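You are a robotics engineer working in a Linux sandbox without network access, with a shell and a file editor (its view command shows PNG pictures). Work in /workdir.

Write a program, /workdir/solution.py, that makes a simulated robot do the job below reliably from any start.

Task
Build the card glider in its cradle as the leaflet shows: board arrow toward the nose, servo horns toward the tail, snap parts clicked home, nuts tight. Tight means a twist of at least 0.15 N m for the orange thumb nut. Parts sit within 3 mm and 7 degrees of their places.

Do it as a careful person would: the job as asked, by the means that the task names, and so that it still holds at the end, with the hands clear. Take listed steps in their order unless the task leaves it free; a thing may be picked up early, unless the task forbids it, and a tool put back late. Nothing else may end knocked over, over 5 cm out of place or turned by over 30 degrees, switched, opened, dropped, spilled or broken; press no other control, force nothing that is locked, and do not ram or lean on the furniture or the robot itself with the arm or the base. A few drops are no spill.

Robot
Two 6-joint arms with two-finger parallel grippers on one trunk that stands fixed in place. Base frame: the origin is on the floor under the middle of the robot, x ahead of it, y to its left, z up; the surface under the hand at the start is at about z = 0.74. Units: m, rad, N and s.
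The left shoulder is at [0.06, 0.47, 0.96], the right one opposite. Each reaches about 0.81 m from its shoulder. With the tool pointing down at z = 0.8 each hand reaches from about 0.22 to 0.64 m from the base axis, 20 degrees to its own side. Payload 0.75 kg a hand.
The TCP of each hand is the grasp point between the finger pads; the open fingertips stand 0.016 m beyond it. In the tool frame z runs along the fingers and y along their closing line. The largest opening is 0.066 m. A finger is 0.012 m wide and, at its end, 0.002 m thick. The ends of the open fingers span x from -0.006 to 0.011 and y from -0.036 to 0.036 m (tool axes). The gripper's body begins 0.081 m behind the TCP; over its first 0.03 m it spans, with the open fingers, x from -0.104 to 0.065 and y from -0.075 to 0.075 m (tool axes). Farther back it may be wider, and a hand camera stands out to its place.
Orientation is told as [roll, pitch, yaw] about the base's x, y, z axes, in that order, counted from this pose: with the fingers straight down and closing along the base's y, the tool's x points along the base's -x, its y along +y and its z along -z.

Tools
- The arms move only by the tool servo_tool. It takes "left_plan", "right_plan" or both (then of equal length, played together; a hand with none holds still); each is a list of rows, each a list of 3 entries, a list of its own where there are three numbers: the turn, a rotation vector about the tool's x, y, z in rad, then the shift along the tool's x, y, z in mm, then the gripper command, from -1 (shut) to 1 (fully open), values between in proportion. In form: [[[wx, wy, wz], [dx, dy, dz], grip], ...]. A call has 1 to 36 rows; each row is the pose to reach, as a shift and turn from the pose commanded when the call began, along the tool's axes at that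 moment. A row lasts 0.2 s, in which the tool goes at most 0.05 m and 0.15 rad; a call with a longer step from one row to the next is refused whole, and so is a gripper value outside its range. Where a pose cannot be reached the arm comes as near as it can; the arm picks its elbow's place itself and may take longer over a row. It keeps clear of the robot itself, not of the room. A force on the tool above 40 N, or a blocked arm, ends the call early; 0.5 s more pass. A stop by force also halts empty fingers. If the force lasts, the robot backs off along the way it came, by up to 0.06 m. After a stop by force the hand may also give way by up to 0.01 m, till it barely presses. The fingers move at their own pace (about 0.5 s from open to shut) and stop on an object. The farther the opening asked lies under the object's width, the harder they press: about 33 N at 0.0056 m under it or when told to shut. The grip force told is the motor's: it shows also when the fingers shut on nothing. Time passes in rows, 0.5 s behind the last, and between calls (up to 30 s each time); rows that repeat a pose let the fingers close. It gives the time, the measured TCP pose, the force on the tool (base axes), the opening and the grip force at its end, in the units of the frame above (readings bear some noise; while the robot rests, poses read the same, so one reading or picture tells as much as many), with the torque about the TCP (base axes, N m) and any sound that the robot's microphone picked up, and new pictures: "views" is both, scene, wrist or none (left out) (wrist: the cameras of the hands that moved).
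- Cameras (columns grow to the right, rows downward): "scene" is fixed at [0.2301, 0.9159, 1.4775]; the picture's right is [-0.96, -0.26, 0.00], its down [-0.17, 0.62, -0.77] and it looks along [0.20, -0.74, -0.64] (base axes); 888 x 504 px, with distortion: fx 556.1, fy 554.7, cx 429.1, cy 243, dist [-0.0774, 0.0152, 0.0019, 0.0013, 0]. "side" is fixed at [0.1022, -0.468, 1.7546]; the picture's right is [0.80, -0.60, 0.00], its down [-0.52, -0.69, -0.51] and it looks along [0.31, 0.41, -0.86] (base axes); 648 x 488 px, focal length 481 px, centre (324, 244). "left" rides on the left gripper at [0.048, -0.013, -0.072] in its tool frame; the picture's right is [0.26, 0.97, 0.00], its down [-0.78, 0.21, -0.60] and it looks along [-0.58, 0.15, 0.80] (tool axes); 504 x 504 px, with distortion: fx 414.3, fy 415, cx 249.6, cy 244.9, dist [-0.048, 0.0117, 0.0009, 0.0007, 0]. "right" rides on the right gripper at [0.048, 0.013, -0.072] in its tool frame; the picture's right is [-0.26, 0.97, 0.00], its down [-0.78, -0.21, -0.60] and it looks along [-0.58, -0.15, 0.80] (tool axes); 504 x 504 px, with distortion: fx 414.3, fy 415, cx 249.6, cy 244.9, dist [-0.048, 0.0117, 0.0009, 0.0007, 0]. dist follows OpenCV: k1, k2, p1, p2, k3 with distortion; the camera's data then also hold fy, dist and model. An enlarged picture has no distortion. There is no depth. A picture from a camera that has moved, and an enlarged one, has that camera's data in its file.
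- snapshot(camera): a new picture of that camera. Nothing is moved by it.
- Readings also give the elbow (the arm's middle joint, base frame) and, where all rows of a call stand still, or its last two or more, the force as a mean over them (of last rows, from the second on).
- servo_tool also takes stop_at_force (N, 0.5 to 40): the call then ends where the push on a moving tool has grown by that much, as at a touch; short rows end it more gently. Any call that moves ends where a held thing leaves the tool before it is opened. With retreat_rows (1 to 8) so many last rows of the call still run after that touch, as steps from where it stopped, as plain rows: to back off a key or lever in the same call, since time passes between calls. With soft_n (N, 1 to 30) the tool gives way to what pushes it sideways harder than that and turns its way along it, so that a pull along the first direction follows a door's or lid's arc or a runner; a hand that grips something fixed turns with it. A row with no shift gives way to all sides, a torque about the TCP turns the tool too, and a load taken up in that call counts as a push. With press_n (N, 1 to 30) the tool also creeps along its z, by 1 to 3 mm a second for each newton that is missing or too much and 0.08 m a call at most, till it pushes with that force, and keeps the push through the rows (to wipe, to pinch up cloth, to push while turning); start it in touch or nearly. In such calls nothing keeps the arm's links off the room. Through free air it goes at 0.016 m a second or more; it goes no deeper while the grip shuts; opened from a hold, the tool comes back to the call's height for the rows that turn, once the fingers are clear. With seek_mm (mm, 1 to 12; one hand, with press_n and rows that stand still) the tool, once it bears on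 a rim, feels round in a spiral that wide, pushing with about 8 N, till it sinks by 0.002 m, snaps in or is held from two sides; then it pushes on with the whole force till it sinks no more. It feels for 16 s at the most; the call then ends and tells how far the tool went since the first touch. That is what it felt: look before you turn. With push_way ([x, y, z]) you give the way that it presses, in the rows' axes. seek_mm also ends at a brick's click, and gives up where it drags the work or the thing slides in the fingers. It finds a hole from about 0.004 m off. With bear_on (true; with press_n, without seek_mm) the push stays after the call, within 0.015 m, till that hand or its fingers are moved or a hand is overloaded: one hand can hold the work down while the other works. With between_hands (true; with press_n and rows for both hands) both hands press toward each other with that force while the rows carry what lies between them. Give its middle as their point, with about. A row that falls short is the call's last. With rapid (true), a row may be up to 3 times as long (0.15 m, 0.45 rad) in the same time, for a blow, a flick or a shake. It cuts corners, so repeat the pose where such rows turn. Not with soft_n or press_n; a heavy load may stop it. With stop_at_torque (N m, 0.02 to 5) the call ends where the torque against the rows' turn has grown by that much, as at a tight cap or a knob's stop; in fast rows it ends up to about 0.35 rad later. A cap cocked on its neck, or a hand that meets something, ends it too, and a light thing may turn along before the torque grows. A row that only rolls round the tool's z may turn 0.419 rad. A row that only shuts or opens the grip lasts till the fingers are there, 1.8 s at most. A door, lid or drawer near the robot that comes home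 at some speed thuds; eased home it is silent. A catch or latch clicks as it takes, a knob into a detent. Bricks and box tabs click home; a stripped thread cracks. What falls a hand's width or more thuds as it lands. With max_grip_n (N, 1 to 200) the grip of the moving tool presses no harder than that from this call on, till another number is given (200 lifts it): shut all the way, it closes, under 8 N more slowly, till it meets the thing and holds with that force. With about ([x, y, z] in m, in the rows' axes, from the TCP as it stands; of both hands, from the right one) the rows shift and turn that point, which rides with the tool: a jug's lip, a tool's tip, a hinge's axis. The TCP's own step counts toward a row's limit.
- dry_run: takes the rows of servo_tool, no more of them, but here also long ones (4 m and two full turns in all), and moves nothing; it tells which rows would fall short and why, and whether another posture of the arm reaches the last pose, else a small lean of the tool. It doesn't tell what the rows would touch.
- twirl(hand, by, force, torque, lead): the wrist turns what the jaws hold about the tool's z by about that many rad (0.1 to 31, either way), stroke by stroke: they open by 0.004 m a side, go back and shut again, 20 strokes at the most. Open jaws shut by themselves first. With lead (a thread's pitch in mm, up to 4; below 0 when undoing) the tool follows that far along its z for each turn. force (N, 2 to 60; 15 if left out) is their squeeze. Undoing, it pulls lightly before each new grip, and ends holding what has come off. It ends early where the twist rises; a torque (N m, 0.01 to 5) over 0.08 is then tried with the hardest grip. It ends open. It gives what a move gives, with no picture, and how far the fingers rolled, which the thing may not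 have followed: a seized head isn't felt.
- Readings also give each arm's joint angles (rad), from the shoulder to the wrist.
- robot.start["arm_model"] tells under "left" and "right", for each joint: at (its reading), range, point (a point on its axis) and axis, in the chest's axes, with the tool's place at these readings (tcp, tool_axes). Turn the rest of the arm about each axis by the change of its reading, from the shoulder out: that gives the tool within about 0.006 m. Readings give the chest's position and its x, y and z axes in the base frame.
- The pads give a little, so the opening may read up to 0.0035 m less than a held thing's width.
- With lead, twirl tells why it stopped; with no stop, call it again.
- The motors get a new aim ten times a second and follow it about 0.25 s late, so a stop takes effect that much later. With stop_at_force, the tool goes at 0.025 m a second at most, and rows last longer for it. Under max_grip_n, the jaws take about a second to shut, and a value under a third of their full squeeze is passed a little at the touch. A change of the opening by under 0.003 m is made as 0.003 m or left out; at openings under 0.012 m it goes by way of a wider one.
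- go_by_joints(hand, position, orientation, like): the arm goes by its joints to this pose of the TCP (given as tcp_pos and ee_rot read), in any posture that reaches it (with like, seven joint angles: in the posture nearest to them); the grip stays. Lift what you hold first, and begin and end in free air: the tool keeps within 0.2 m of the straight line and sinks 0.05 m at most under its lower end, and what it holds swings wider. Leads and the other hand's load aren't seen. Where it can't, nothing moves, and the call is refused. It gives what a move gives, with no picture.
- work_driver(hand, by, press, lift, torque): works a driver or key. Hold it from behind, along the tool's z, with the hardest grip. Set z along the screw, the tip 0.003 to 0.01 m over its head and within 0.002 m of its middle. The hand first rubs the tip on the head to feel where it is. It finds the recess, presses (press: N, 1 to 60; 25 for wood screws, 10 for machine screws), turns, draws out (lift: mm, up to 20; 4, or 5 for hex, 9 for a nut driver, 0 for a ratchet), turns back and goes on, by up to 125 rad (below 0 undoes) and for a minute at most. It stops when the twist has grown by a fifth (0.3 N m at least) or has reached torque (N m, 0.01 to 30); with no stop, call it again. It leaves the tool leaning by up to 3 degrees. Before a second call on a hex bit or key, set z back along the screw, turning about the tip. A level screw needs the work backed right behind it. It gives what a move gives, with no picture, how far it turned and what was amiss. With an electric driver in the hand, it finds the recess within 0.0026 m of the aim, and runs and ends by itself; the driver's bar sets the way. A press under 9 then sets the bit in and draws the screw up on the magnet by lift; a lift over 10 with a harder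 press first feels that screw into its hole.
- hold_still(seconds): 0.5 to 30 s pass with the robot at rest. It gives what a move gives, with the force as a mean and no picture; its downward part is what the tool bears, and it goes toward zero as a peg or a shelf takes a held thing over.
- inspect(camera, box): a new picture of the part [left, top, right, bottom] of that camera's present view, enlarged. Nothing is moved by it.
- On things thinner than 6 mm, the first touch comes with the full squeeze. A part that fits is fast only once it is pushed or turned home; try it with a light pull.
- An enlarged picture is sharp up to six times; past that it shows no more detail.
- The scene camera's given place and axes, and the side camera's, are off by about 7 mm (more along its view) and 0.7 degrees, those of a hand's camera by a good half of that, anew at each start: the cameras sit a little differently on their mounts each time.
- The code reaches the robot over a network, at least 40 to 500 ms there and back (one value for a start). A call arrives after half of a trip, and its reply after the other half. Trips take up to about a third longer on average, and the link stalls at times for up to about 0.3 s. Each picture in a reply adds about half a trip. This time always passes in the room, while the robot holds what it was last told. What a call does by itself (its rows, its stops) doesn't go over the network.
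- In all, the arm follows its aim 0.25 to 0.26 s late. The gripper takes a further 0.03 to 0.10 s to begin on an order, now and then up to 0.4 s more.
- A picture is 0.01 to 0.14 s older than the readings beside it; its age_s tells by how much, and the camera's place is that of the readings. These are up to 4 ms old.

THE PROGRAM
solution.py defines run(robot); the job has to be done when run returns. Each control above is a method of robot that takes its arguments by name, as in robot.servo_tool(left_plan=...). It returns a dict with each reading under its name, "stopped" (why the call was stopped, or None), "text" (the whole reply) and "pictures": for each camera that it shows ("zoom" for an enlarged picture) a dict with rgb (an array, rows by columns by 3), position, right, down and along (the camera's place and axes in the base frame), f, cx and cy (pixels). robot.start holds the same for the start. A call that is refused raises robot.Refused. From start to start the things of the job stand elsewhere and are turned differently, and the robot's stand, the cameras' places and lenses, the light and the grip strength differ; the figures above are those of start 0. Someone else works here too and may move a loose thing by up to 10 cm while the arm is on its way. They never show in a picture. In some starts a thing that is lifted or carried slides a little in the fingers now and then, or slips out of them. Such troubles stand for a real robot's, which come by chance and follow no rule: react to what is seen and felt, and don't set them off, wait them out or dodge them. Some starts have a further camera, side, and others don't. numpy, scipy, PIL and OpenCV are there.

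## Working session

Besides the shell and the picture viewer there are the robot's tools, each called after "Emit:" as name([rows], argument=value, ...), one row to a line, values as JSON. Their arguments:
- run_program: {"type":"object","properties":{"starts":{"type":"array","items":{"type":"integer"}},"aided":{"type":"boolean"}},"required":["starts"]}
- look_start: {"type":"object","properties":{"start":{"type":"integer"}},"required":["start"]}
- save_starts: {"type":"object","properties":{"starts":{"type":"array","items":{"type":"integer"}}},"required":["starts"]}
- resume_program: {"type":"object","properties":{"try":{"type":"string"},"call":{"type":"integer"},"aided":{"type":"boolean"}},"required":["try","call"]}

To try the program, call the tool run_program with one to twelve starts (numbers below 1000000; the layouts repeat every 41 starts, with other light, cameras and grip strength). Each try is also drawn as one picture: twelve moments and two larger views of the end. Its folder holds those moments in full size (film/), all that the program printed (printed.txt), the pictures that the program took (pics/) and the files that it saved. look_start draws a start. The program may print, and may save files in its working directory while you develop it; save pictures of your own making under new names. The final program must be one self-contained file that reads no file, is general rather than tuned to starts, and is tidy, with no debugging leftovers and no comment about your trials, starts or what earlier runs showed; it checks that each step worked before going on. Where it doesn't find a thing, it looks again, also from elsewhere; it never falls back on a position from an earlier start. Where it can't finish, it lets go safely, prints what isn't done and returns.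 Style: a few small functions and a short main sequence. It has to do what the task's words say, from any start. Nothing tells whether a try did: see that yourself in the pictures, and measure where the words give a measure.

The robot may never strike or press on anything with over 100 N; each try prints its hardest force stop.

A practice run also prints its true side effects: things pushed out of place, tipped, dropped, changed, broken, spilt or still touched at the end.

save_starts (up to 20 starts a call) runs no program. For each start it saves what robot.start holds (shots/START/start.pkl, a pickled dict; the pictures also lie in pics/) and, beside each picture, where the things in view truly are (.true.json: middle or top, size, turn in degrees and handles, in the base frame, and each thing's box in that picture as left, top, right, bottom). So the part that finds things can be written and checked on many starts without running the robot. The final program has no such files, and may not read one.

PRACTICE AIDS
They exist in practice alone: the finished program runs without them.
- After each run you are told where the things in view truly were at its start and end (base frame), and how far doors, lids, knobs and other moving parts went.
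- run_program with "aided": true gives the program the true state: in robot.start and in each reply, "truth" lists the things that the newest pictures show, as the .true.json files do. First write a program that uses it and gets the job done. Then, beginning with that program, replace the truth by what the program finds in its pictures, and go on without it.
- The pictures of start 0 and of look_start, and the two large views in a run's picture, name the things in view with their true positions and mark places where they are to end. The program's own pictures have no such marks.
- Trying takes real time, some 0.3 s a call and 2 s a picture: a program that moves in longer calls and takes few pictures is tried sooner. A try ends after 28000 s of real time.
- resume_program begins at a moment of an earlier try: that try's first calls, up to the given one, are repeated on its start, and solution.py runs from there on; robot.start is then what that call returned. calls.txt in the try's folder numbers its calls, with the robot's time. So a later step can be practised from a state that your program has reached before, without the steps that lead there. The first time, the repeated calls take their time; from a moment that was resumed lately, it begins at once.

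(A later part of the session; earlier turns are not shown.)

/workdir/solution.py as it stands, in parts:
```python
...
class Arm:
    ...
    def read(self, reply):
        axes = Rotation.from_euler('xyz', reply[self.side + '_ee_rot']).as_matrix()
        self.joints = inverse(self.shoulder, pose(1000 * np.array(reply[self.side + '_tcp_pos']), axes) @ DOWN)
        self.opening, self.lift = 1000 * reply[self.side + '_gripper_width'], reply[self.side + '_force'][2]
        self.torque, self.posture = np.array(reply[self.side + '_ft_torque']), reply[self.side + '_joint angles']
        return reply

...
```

View /workdir/tmp/a.png

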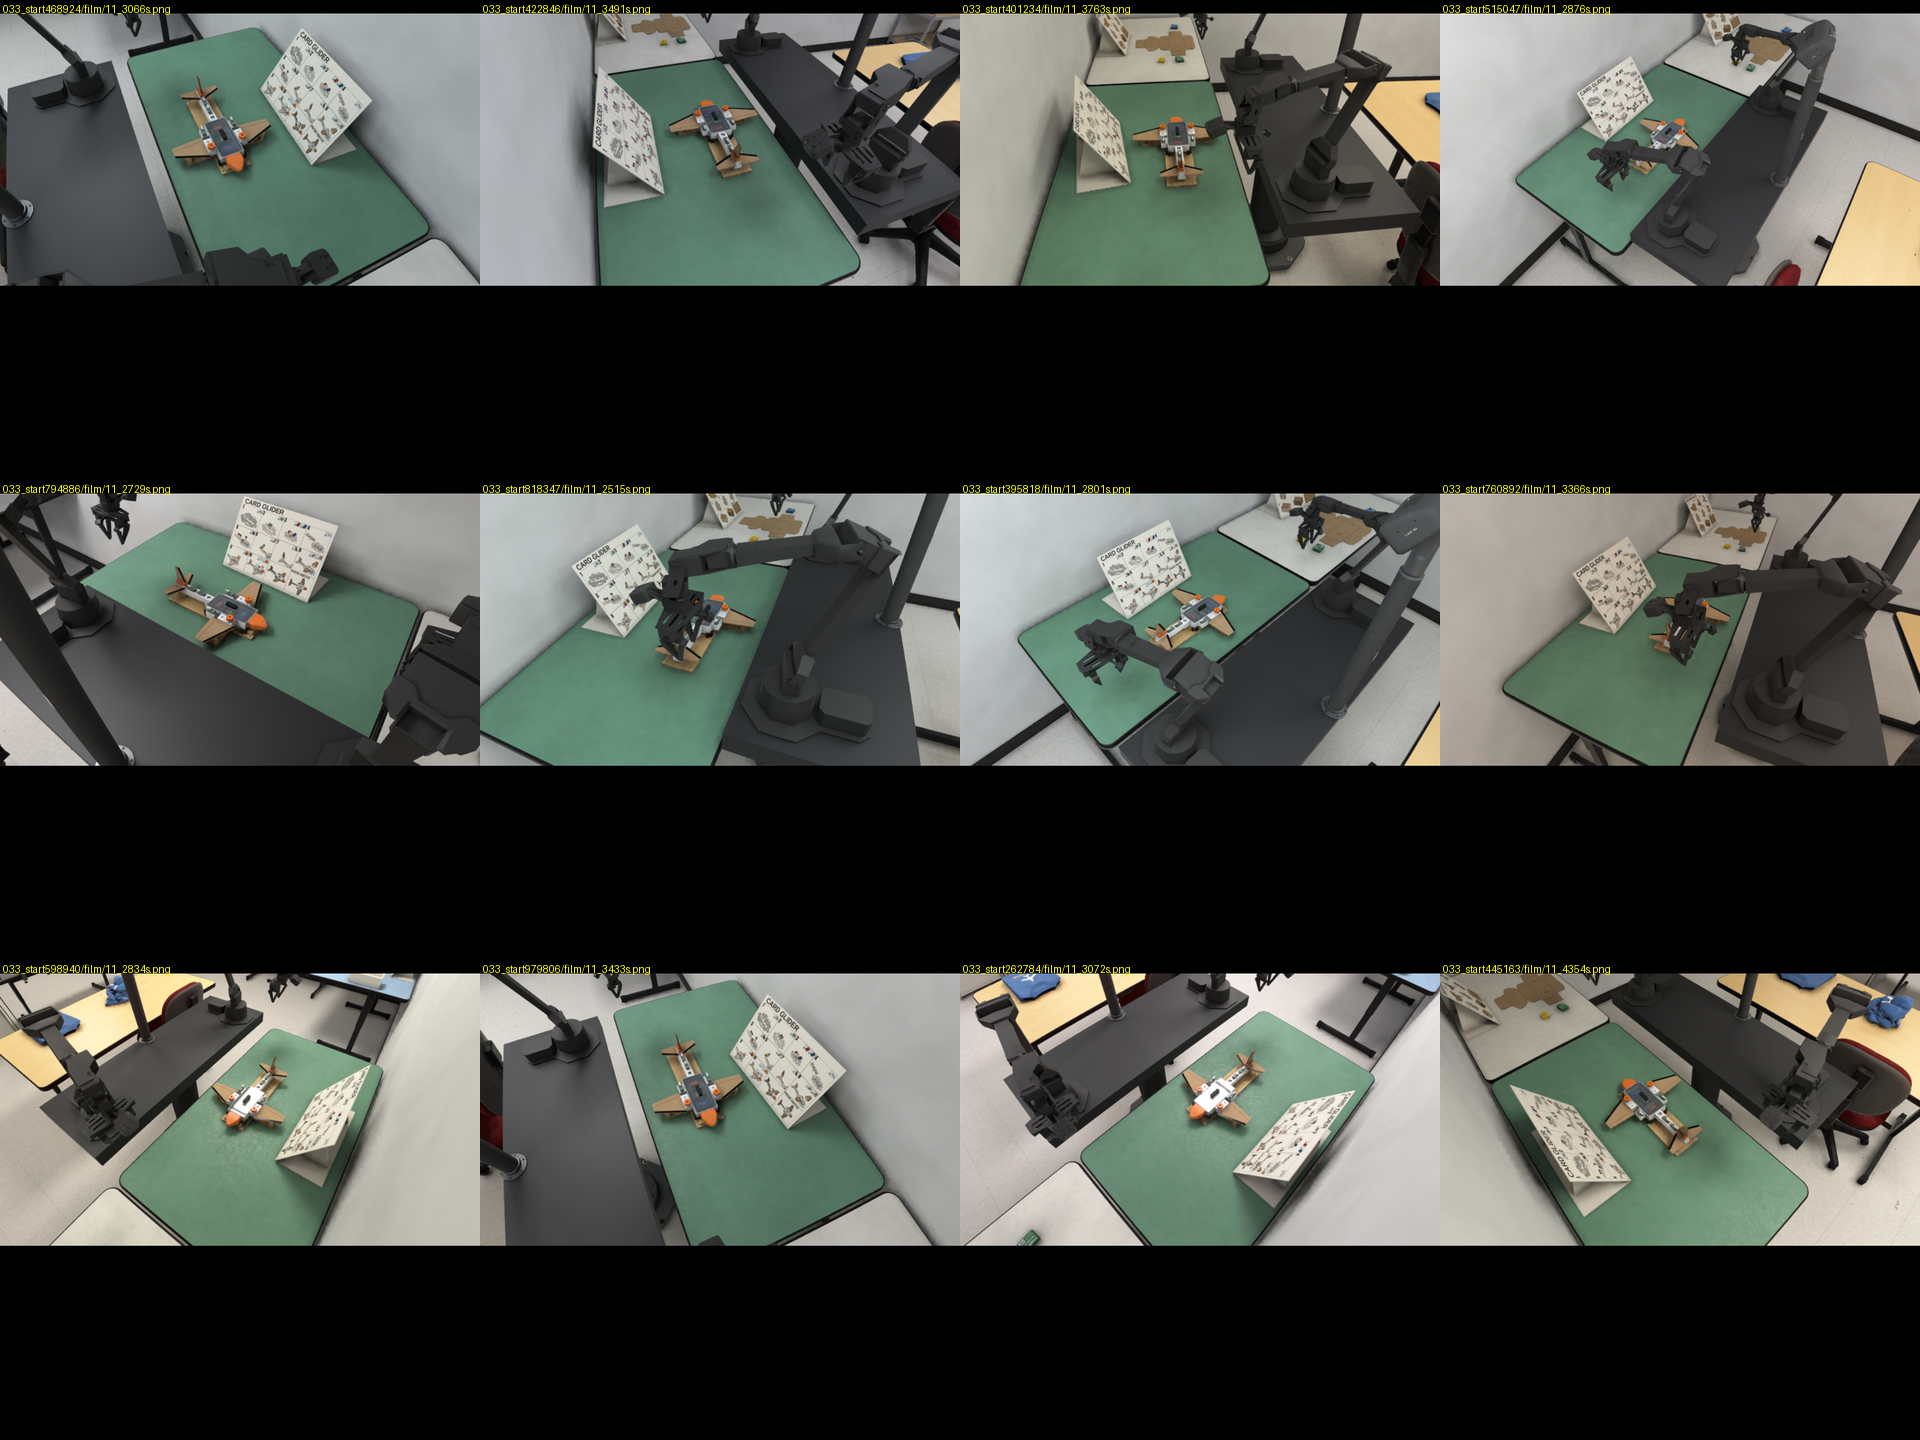

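```bash
cd /workdir && P=runs/033_start760892/pics; dev/m 6 320 $P/081_left.png $P/087_left.png $P/090_left.png $P/093_left.png $P/109_left.png $P/118_left.png $P/121_left.png $P/137_left.png $P/140_left.png $P/143_left.png $P/155_left.png $P/191_left.png $P/193_left.png $P/197_left.png $P/207_left.png $P/222_left.png $P/225_left.png $P/228_left.png $P/438_left.png $P/441_left.png $P/444_left.png $P/461_left.png $P/475_left.png $P/477_left.png
cat > tmp/t69.py <<'E'
import numpy as np
# true end middles (mm) of run 033: hull-centred offsets, compared with the leaflet's seats
R={
468924:dict(board=(460,64),rec=(460,114),bat=(459,12),boom=(461,230),s=[(517,106),(403,106),(460,198),(461,242)],tp=(461,294),fin=(461,292),lw=(572,45),rw=(347,46),n=[(518,27),(402,27)],h=(460,60),nose=(459,-56)),
422846:dict(board=(410,14),rec=(410,64),bat=(411,-38),boom=(410,181),s=[(467,56),(353,56),(410,148),(410,192)],tp=(409,244),fin=(410,242),lw=(523,-4),rw=(297,-4),n=[(468,-23),(352,-23)],h=(410,10),nose=(410,-105)),
401234:dict(board=(460,63),rec=(460,113),bat=(459,12),boom=(460,230),s=[(517,106),(403,106),(459,198),(459,241)],tp=(459,293),fin=(459,291),lw=(572,45),rw=(347,45),n=[(518,26),(402,27)],h=(460,59),nose=(460,-56)),
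515047:dict(board=(410,14),rec=(411,63),bat=(410,-38),boom=(411,180),s=[(468,55),(354,56),(411,147),(411,191)],tp=(412,243),fin=(411,242),lw=(523,-6),rw=(297,-4),n=[(468,-24),(352,-23)],h=(410,10),nose=(409,-106)),
794886:dict(board=(410,114),rec=(410,164),bat=(411,62),boom=(411,280),s=[(468,156),(354,155),(410,248),(410,292)],tp=(410,344),fin=(411,342),lw=(524,95),rw=(298,95),n=[(468,77),(352,77)],h=(410,110),nose=(410,-6)),
818347:dict(board=(410,114),rec=(411,164),bat=(410,62),boom=(411,280),s=[(467,156),(353,156),(410,248),(411,292)],tp=(411,344),fin=(411,342),lw=(523,95),rw=(297,96),n=[(468,77),(352,77)],h=(410,110),nose=(410,-6)),
395818:dict(board=(460,-36),rec=(460,14),bat=(459,-88),boom=(461,130),s=[(517,5),(403,6),(461,98),(461,142)],tp=(461,194),fin=(461,192),lw=(573,-56),rw=(347,-53),n=[(518,-74),(402,-73)],h=(460,-40),nose=(459,-156)),
760892:dict(board=(460,63),rec=(460,114),bat=(459,12),boom=(459,230),s=[(517,106),(402,106),(460,198),(459,242)],tp=(459,294),fin=(459,291),lw=(572,45),rw=(347,46),n=[(518,26),(402,27)],h=(460,59),nose=(460,-56)),
598940:dict(board=(460,-36),rec=(460,15),bat=(460,-87),boom=(461,131),s=[(517,6),(403,6),(461,98),(462,142)],tp=(462,194),fin=(462,192),lw=(573,-54),rw=(347,-53),n=[(518,-73),(402,-73)],h=(460,-40),nose=(460,-155)),
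979806:dict(board=(460,64),rec=(460,114),bat=(459,12),boom=(460,230),s=[(517,106),(403,106),(460,198),(460,242)],tp=(460,294),fin=(460,292),lw=(573,46),rw=(347,46),n=[(518,26),(402,27)],h=(460,60),nose=(459,-56)),
262784:dict(board=(460,14),rec=(460,64),bat=(459,-38),boom=(460,181),s=[(516,56),(402,56),(460,148),(460,192)],tp=(460,245),fin=(460,242),lw=(572,-5),rw=(346,-4),n=[(518,-23),(402,-23)],h=(460,10),nose=(459,-105)),
445163:dict(board=(460,64),rec=(459,115),bat=(460,13),boom=(460,231),s=[(517,107),(403,107),(460,199),(460,243)],tp=(460,294),fin=(460,292),lw=(573,48),rw=(347,47),n=[(518,27),(402,27)],h=(460,60),nose=(460,-55))}
ref=np.array([(0,4),(0,54),(0,-48),(0,170.5),(57,46),(-57,46),(0,138),(0,182),(0,234),(0,232),(112.7,-14.3),(-112.7,-14.3),(58,-33),(-58,-33),(0,0),(0,-115.5)])
for k,d in R.items():
    P=np.array([d['board'],d['rec'],d['bat'],d['boom'],*d['s'],d['tp'],d['fin'],d['lw'],d['rw'],*d['n'],d['h'],d['nose']],float)
    e=P-ref; e-=np.median(e,axis=0); print(k,'worst off (mm, no allowance for hull turn) %.1f'%np.linalg.norm(e,axis=1).max())
E
python tmp/t69.py
```

```text
468924 worst off (mm, no allowance for hull turn) 1.1
422846 worst off (mm, no allowance for hull turn) 1.0
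401234 worst off (mm, no allowance for hull turn) 1.2
515047 worst off (mm, no allowance for hull turn) 1.6
794886 worst off (mm, no allowance for hull turn) 1.5
818347 worst off (mm, no allowance for hull turn) 1.1
395818 worst off (mm, no allowance for hull turn) 1.7
760892 worst off (mm, no allowance for hull turn) 1.3
598940 worst off (mm, no allowance for hull turn) 2.0
979806 worst off (mm, no allowance for hull turn) 1.1
262784 worst off (mm, no allowance for hull turn) 1.3
445163 worst off (mm, no allowance for hull turn) 1.6
```

View /workdir/tmp/a.png

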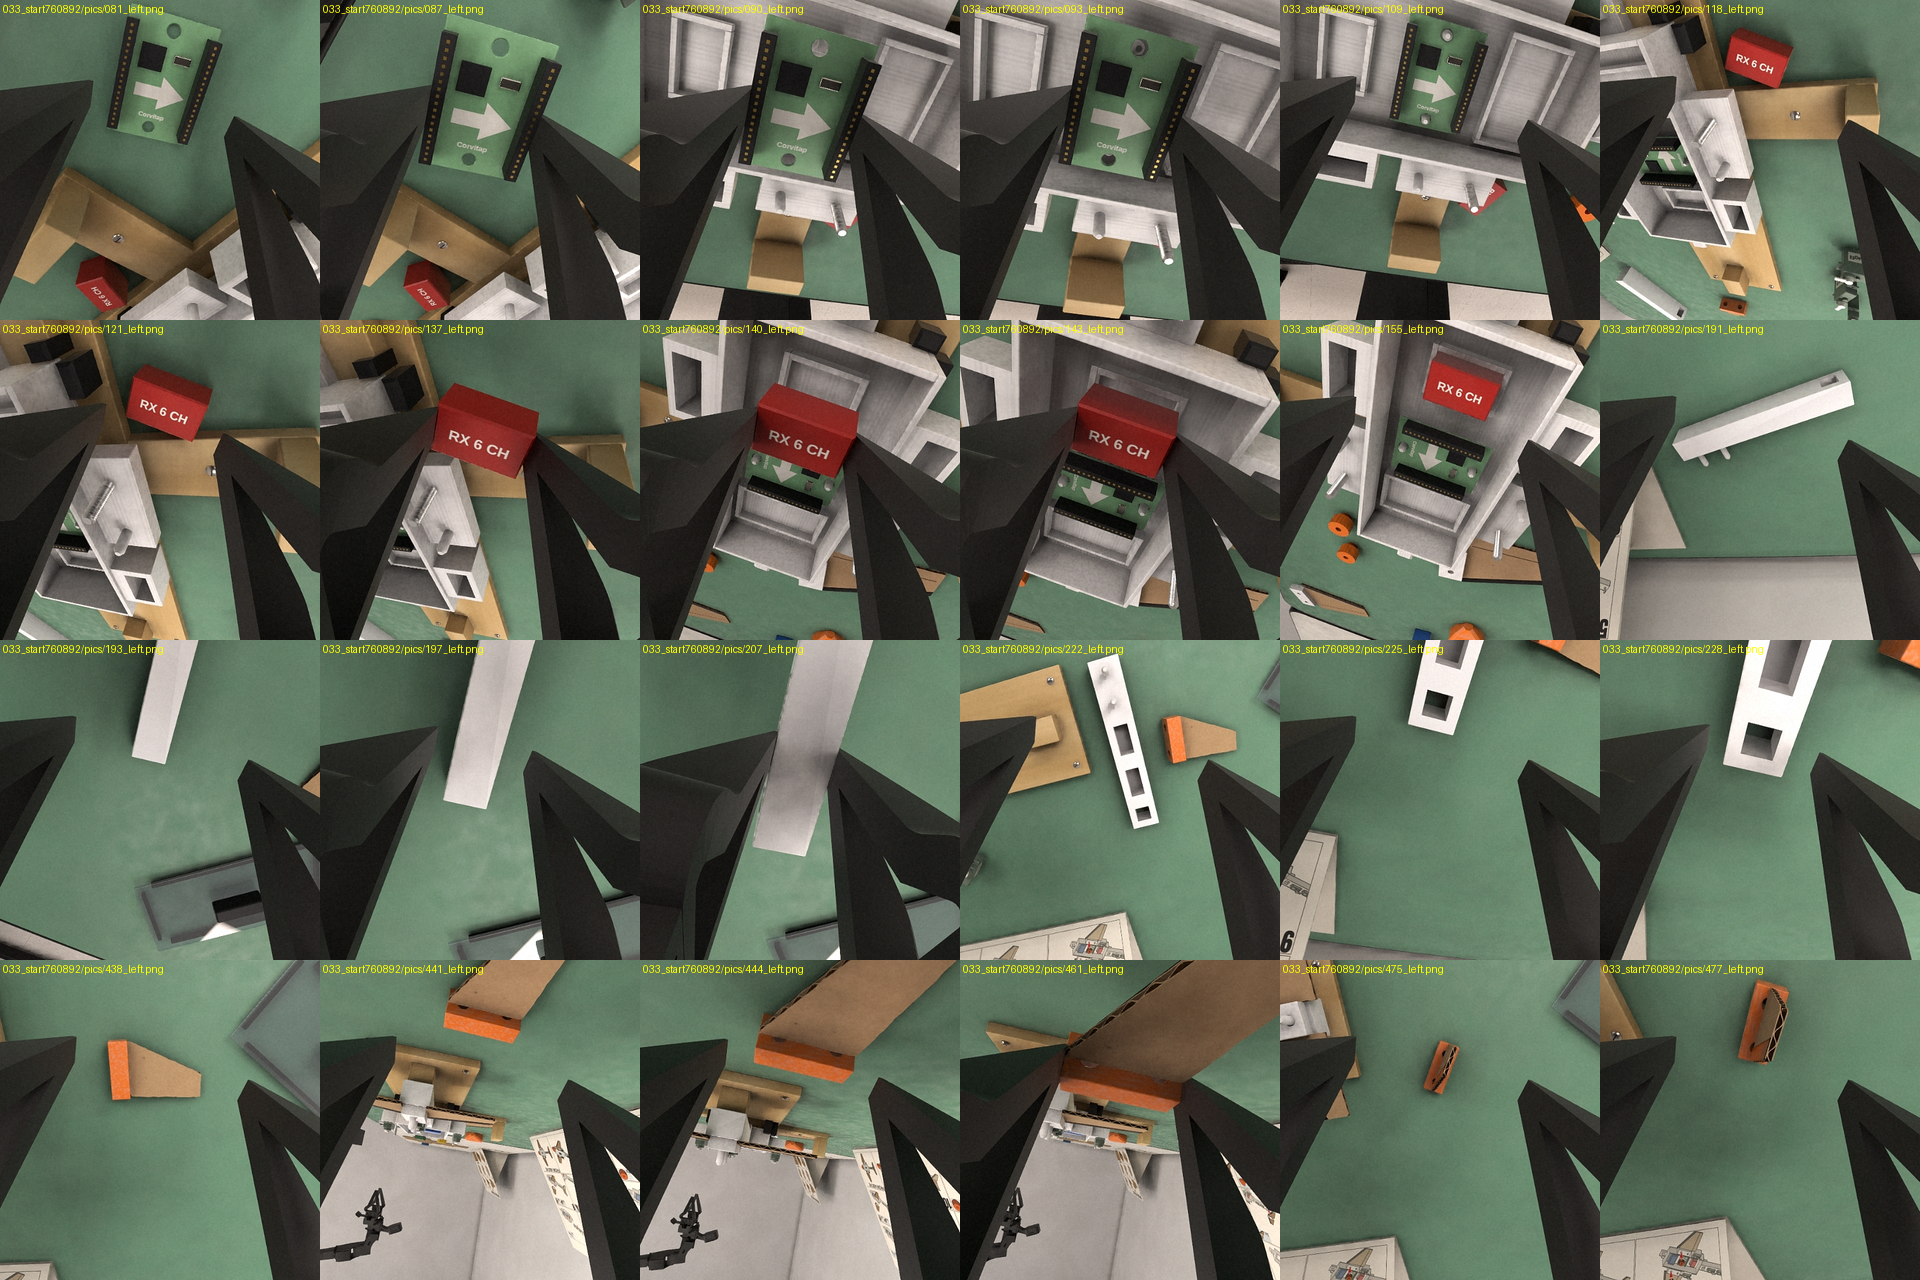

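```bash
cd /workdir && P=runs/033_start760892/pics; dev/m 6 320 $(for n in 261 262 264 266 270 281 576 578 581 586 589 591 607 611 613 616 621 624 626 640 642 646 649 656 661 663 674 677 1303 1306 1308; do ls $P/${n}_*.png 2>/dev/null; done)
```

```text
(no output)
```

View /workdir/tmp/a.png

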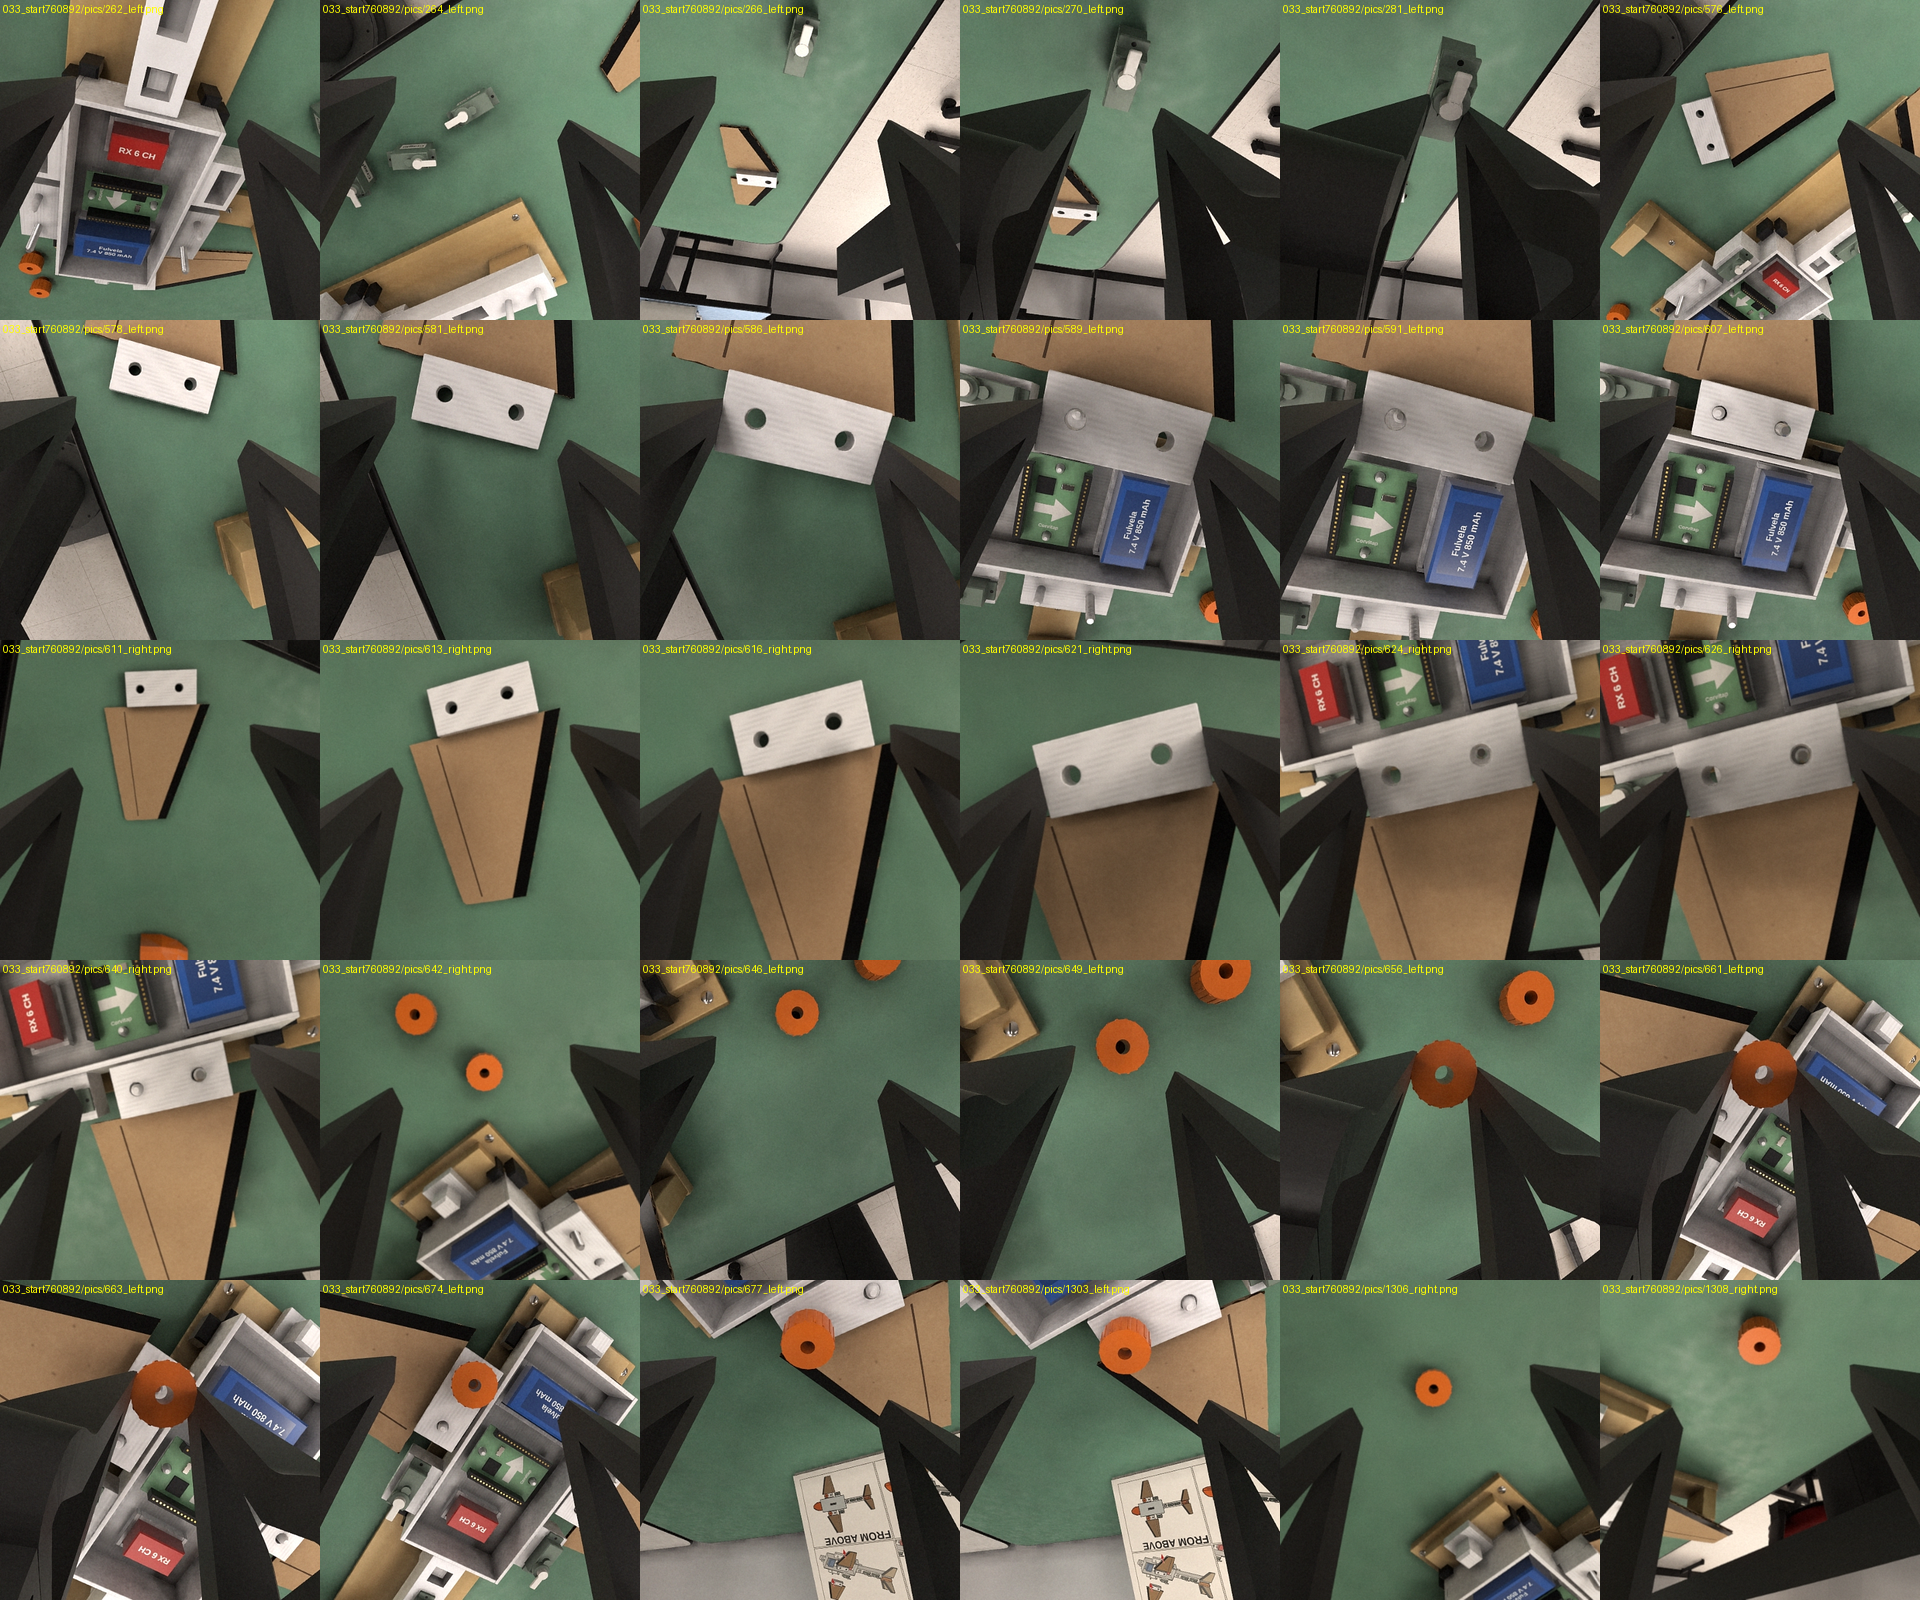

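```bash
cd /workdir && for d in runs/033_*; do cmp solution.py $d/solution.py || echo DIFFERS; done; python -c "import ast;ast.parse(open('solution.py').read());print('ok')"; grep -nE "^(import|from) " solution.py; cat runs/033_*/printed.txt | sort | uniq -c; grep -l "Trying again" runs/033_*/printed.txt | wc -l
```

```text
ok
2:import itertools
3:from functools import cached_property, lru_cache, partial
5:import cv2
6:import numpy as np
7:from numpy.linalg import inv, norm
8:from scipy.optimize import least_squares
9:from scipy.spatial import ConvexHull
10:from scipy.spatial.transform import Rotation
     12 The glider is built.
      5 Trying again, since the fingers missed the nut.
      2 Trying again, since the hatch does not go into its seat.
      1 Trying again, since the left arm was stopped on its way.
      1 Trying again, since the nose is not where it was.
      1 Trying again, since the nut is not where it was.
      1 Trying again, since the receiver is not down in its seat.
      3 Trying again, since the receiver is not where it was.
      1 Trying again, since the right arm does not reach so far.
      1 Trying again, since the servo is not where it was.
8
```

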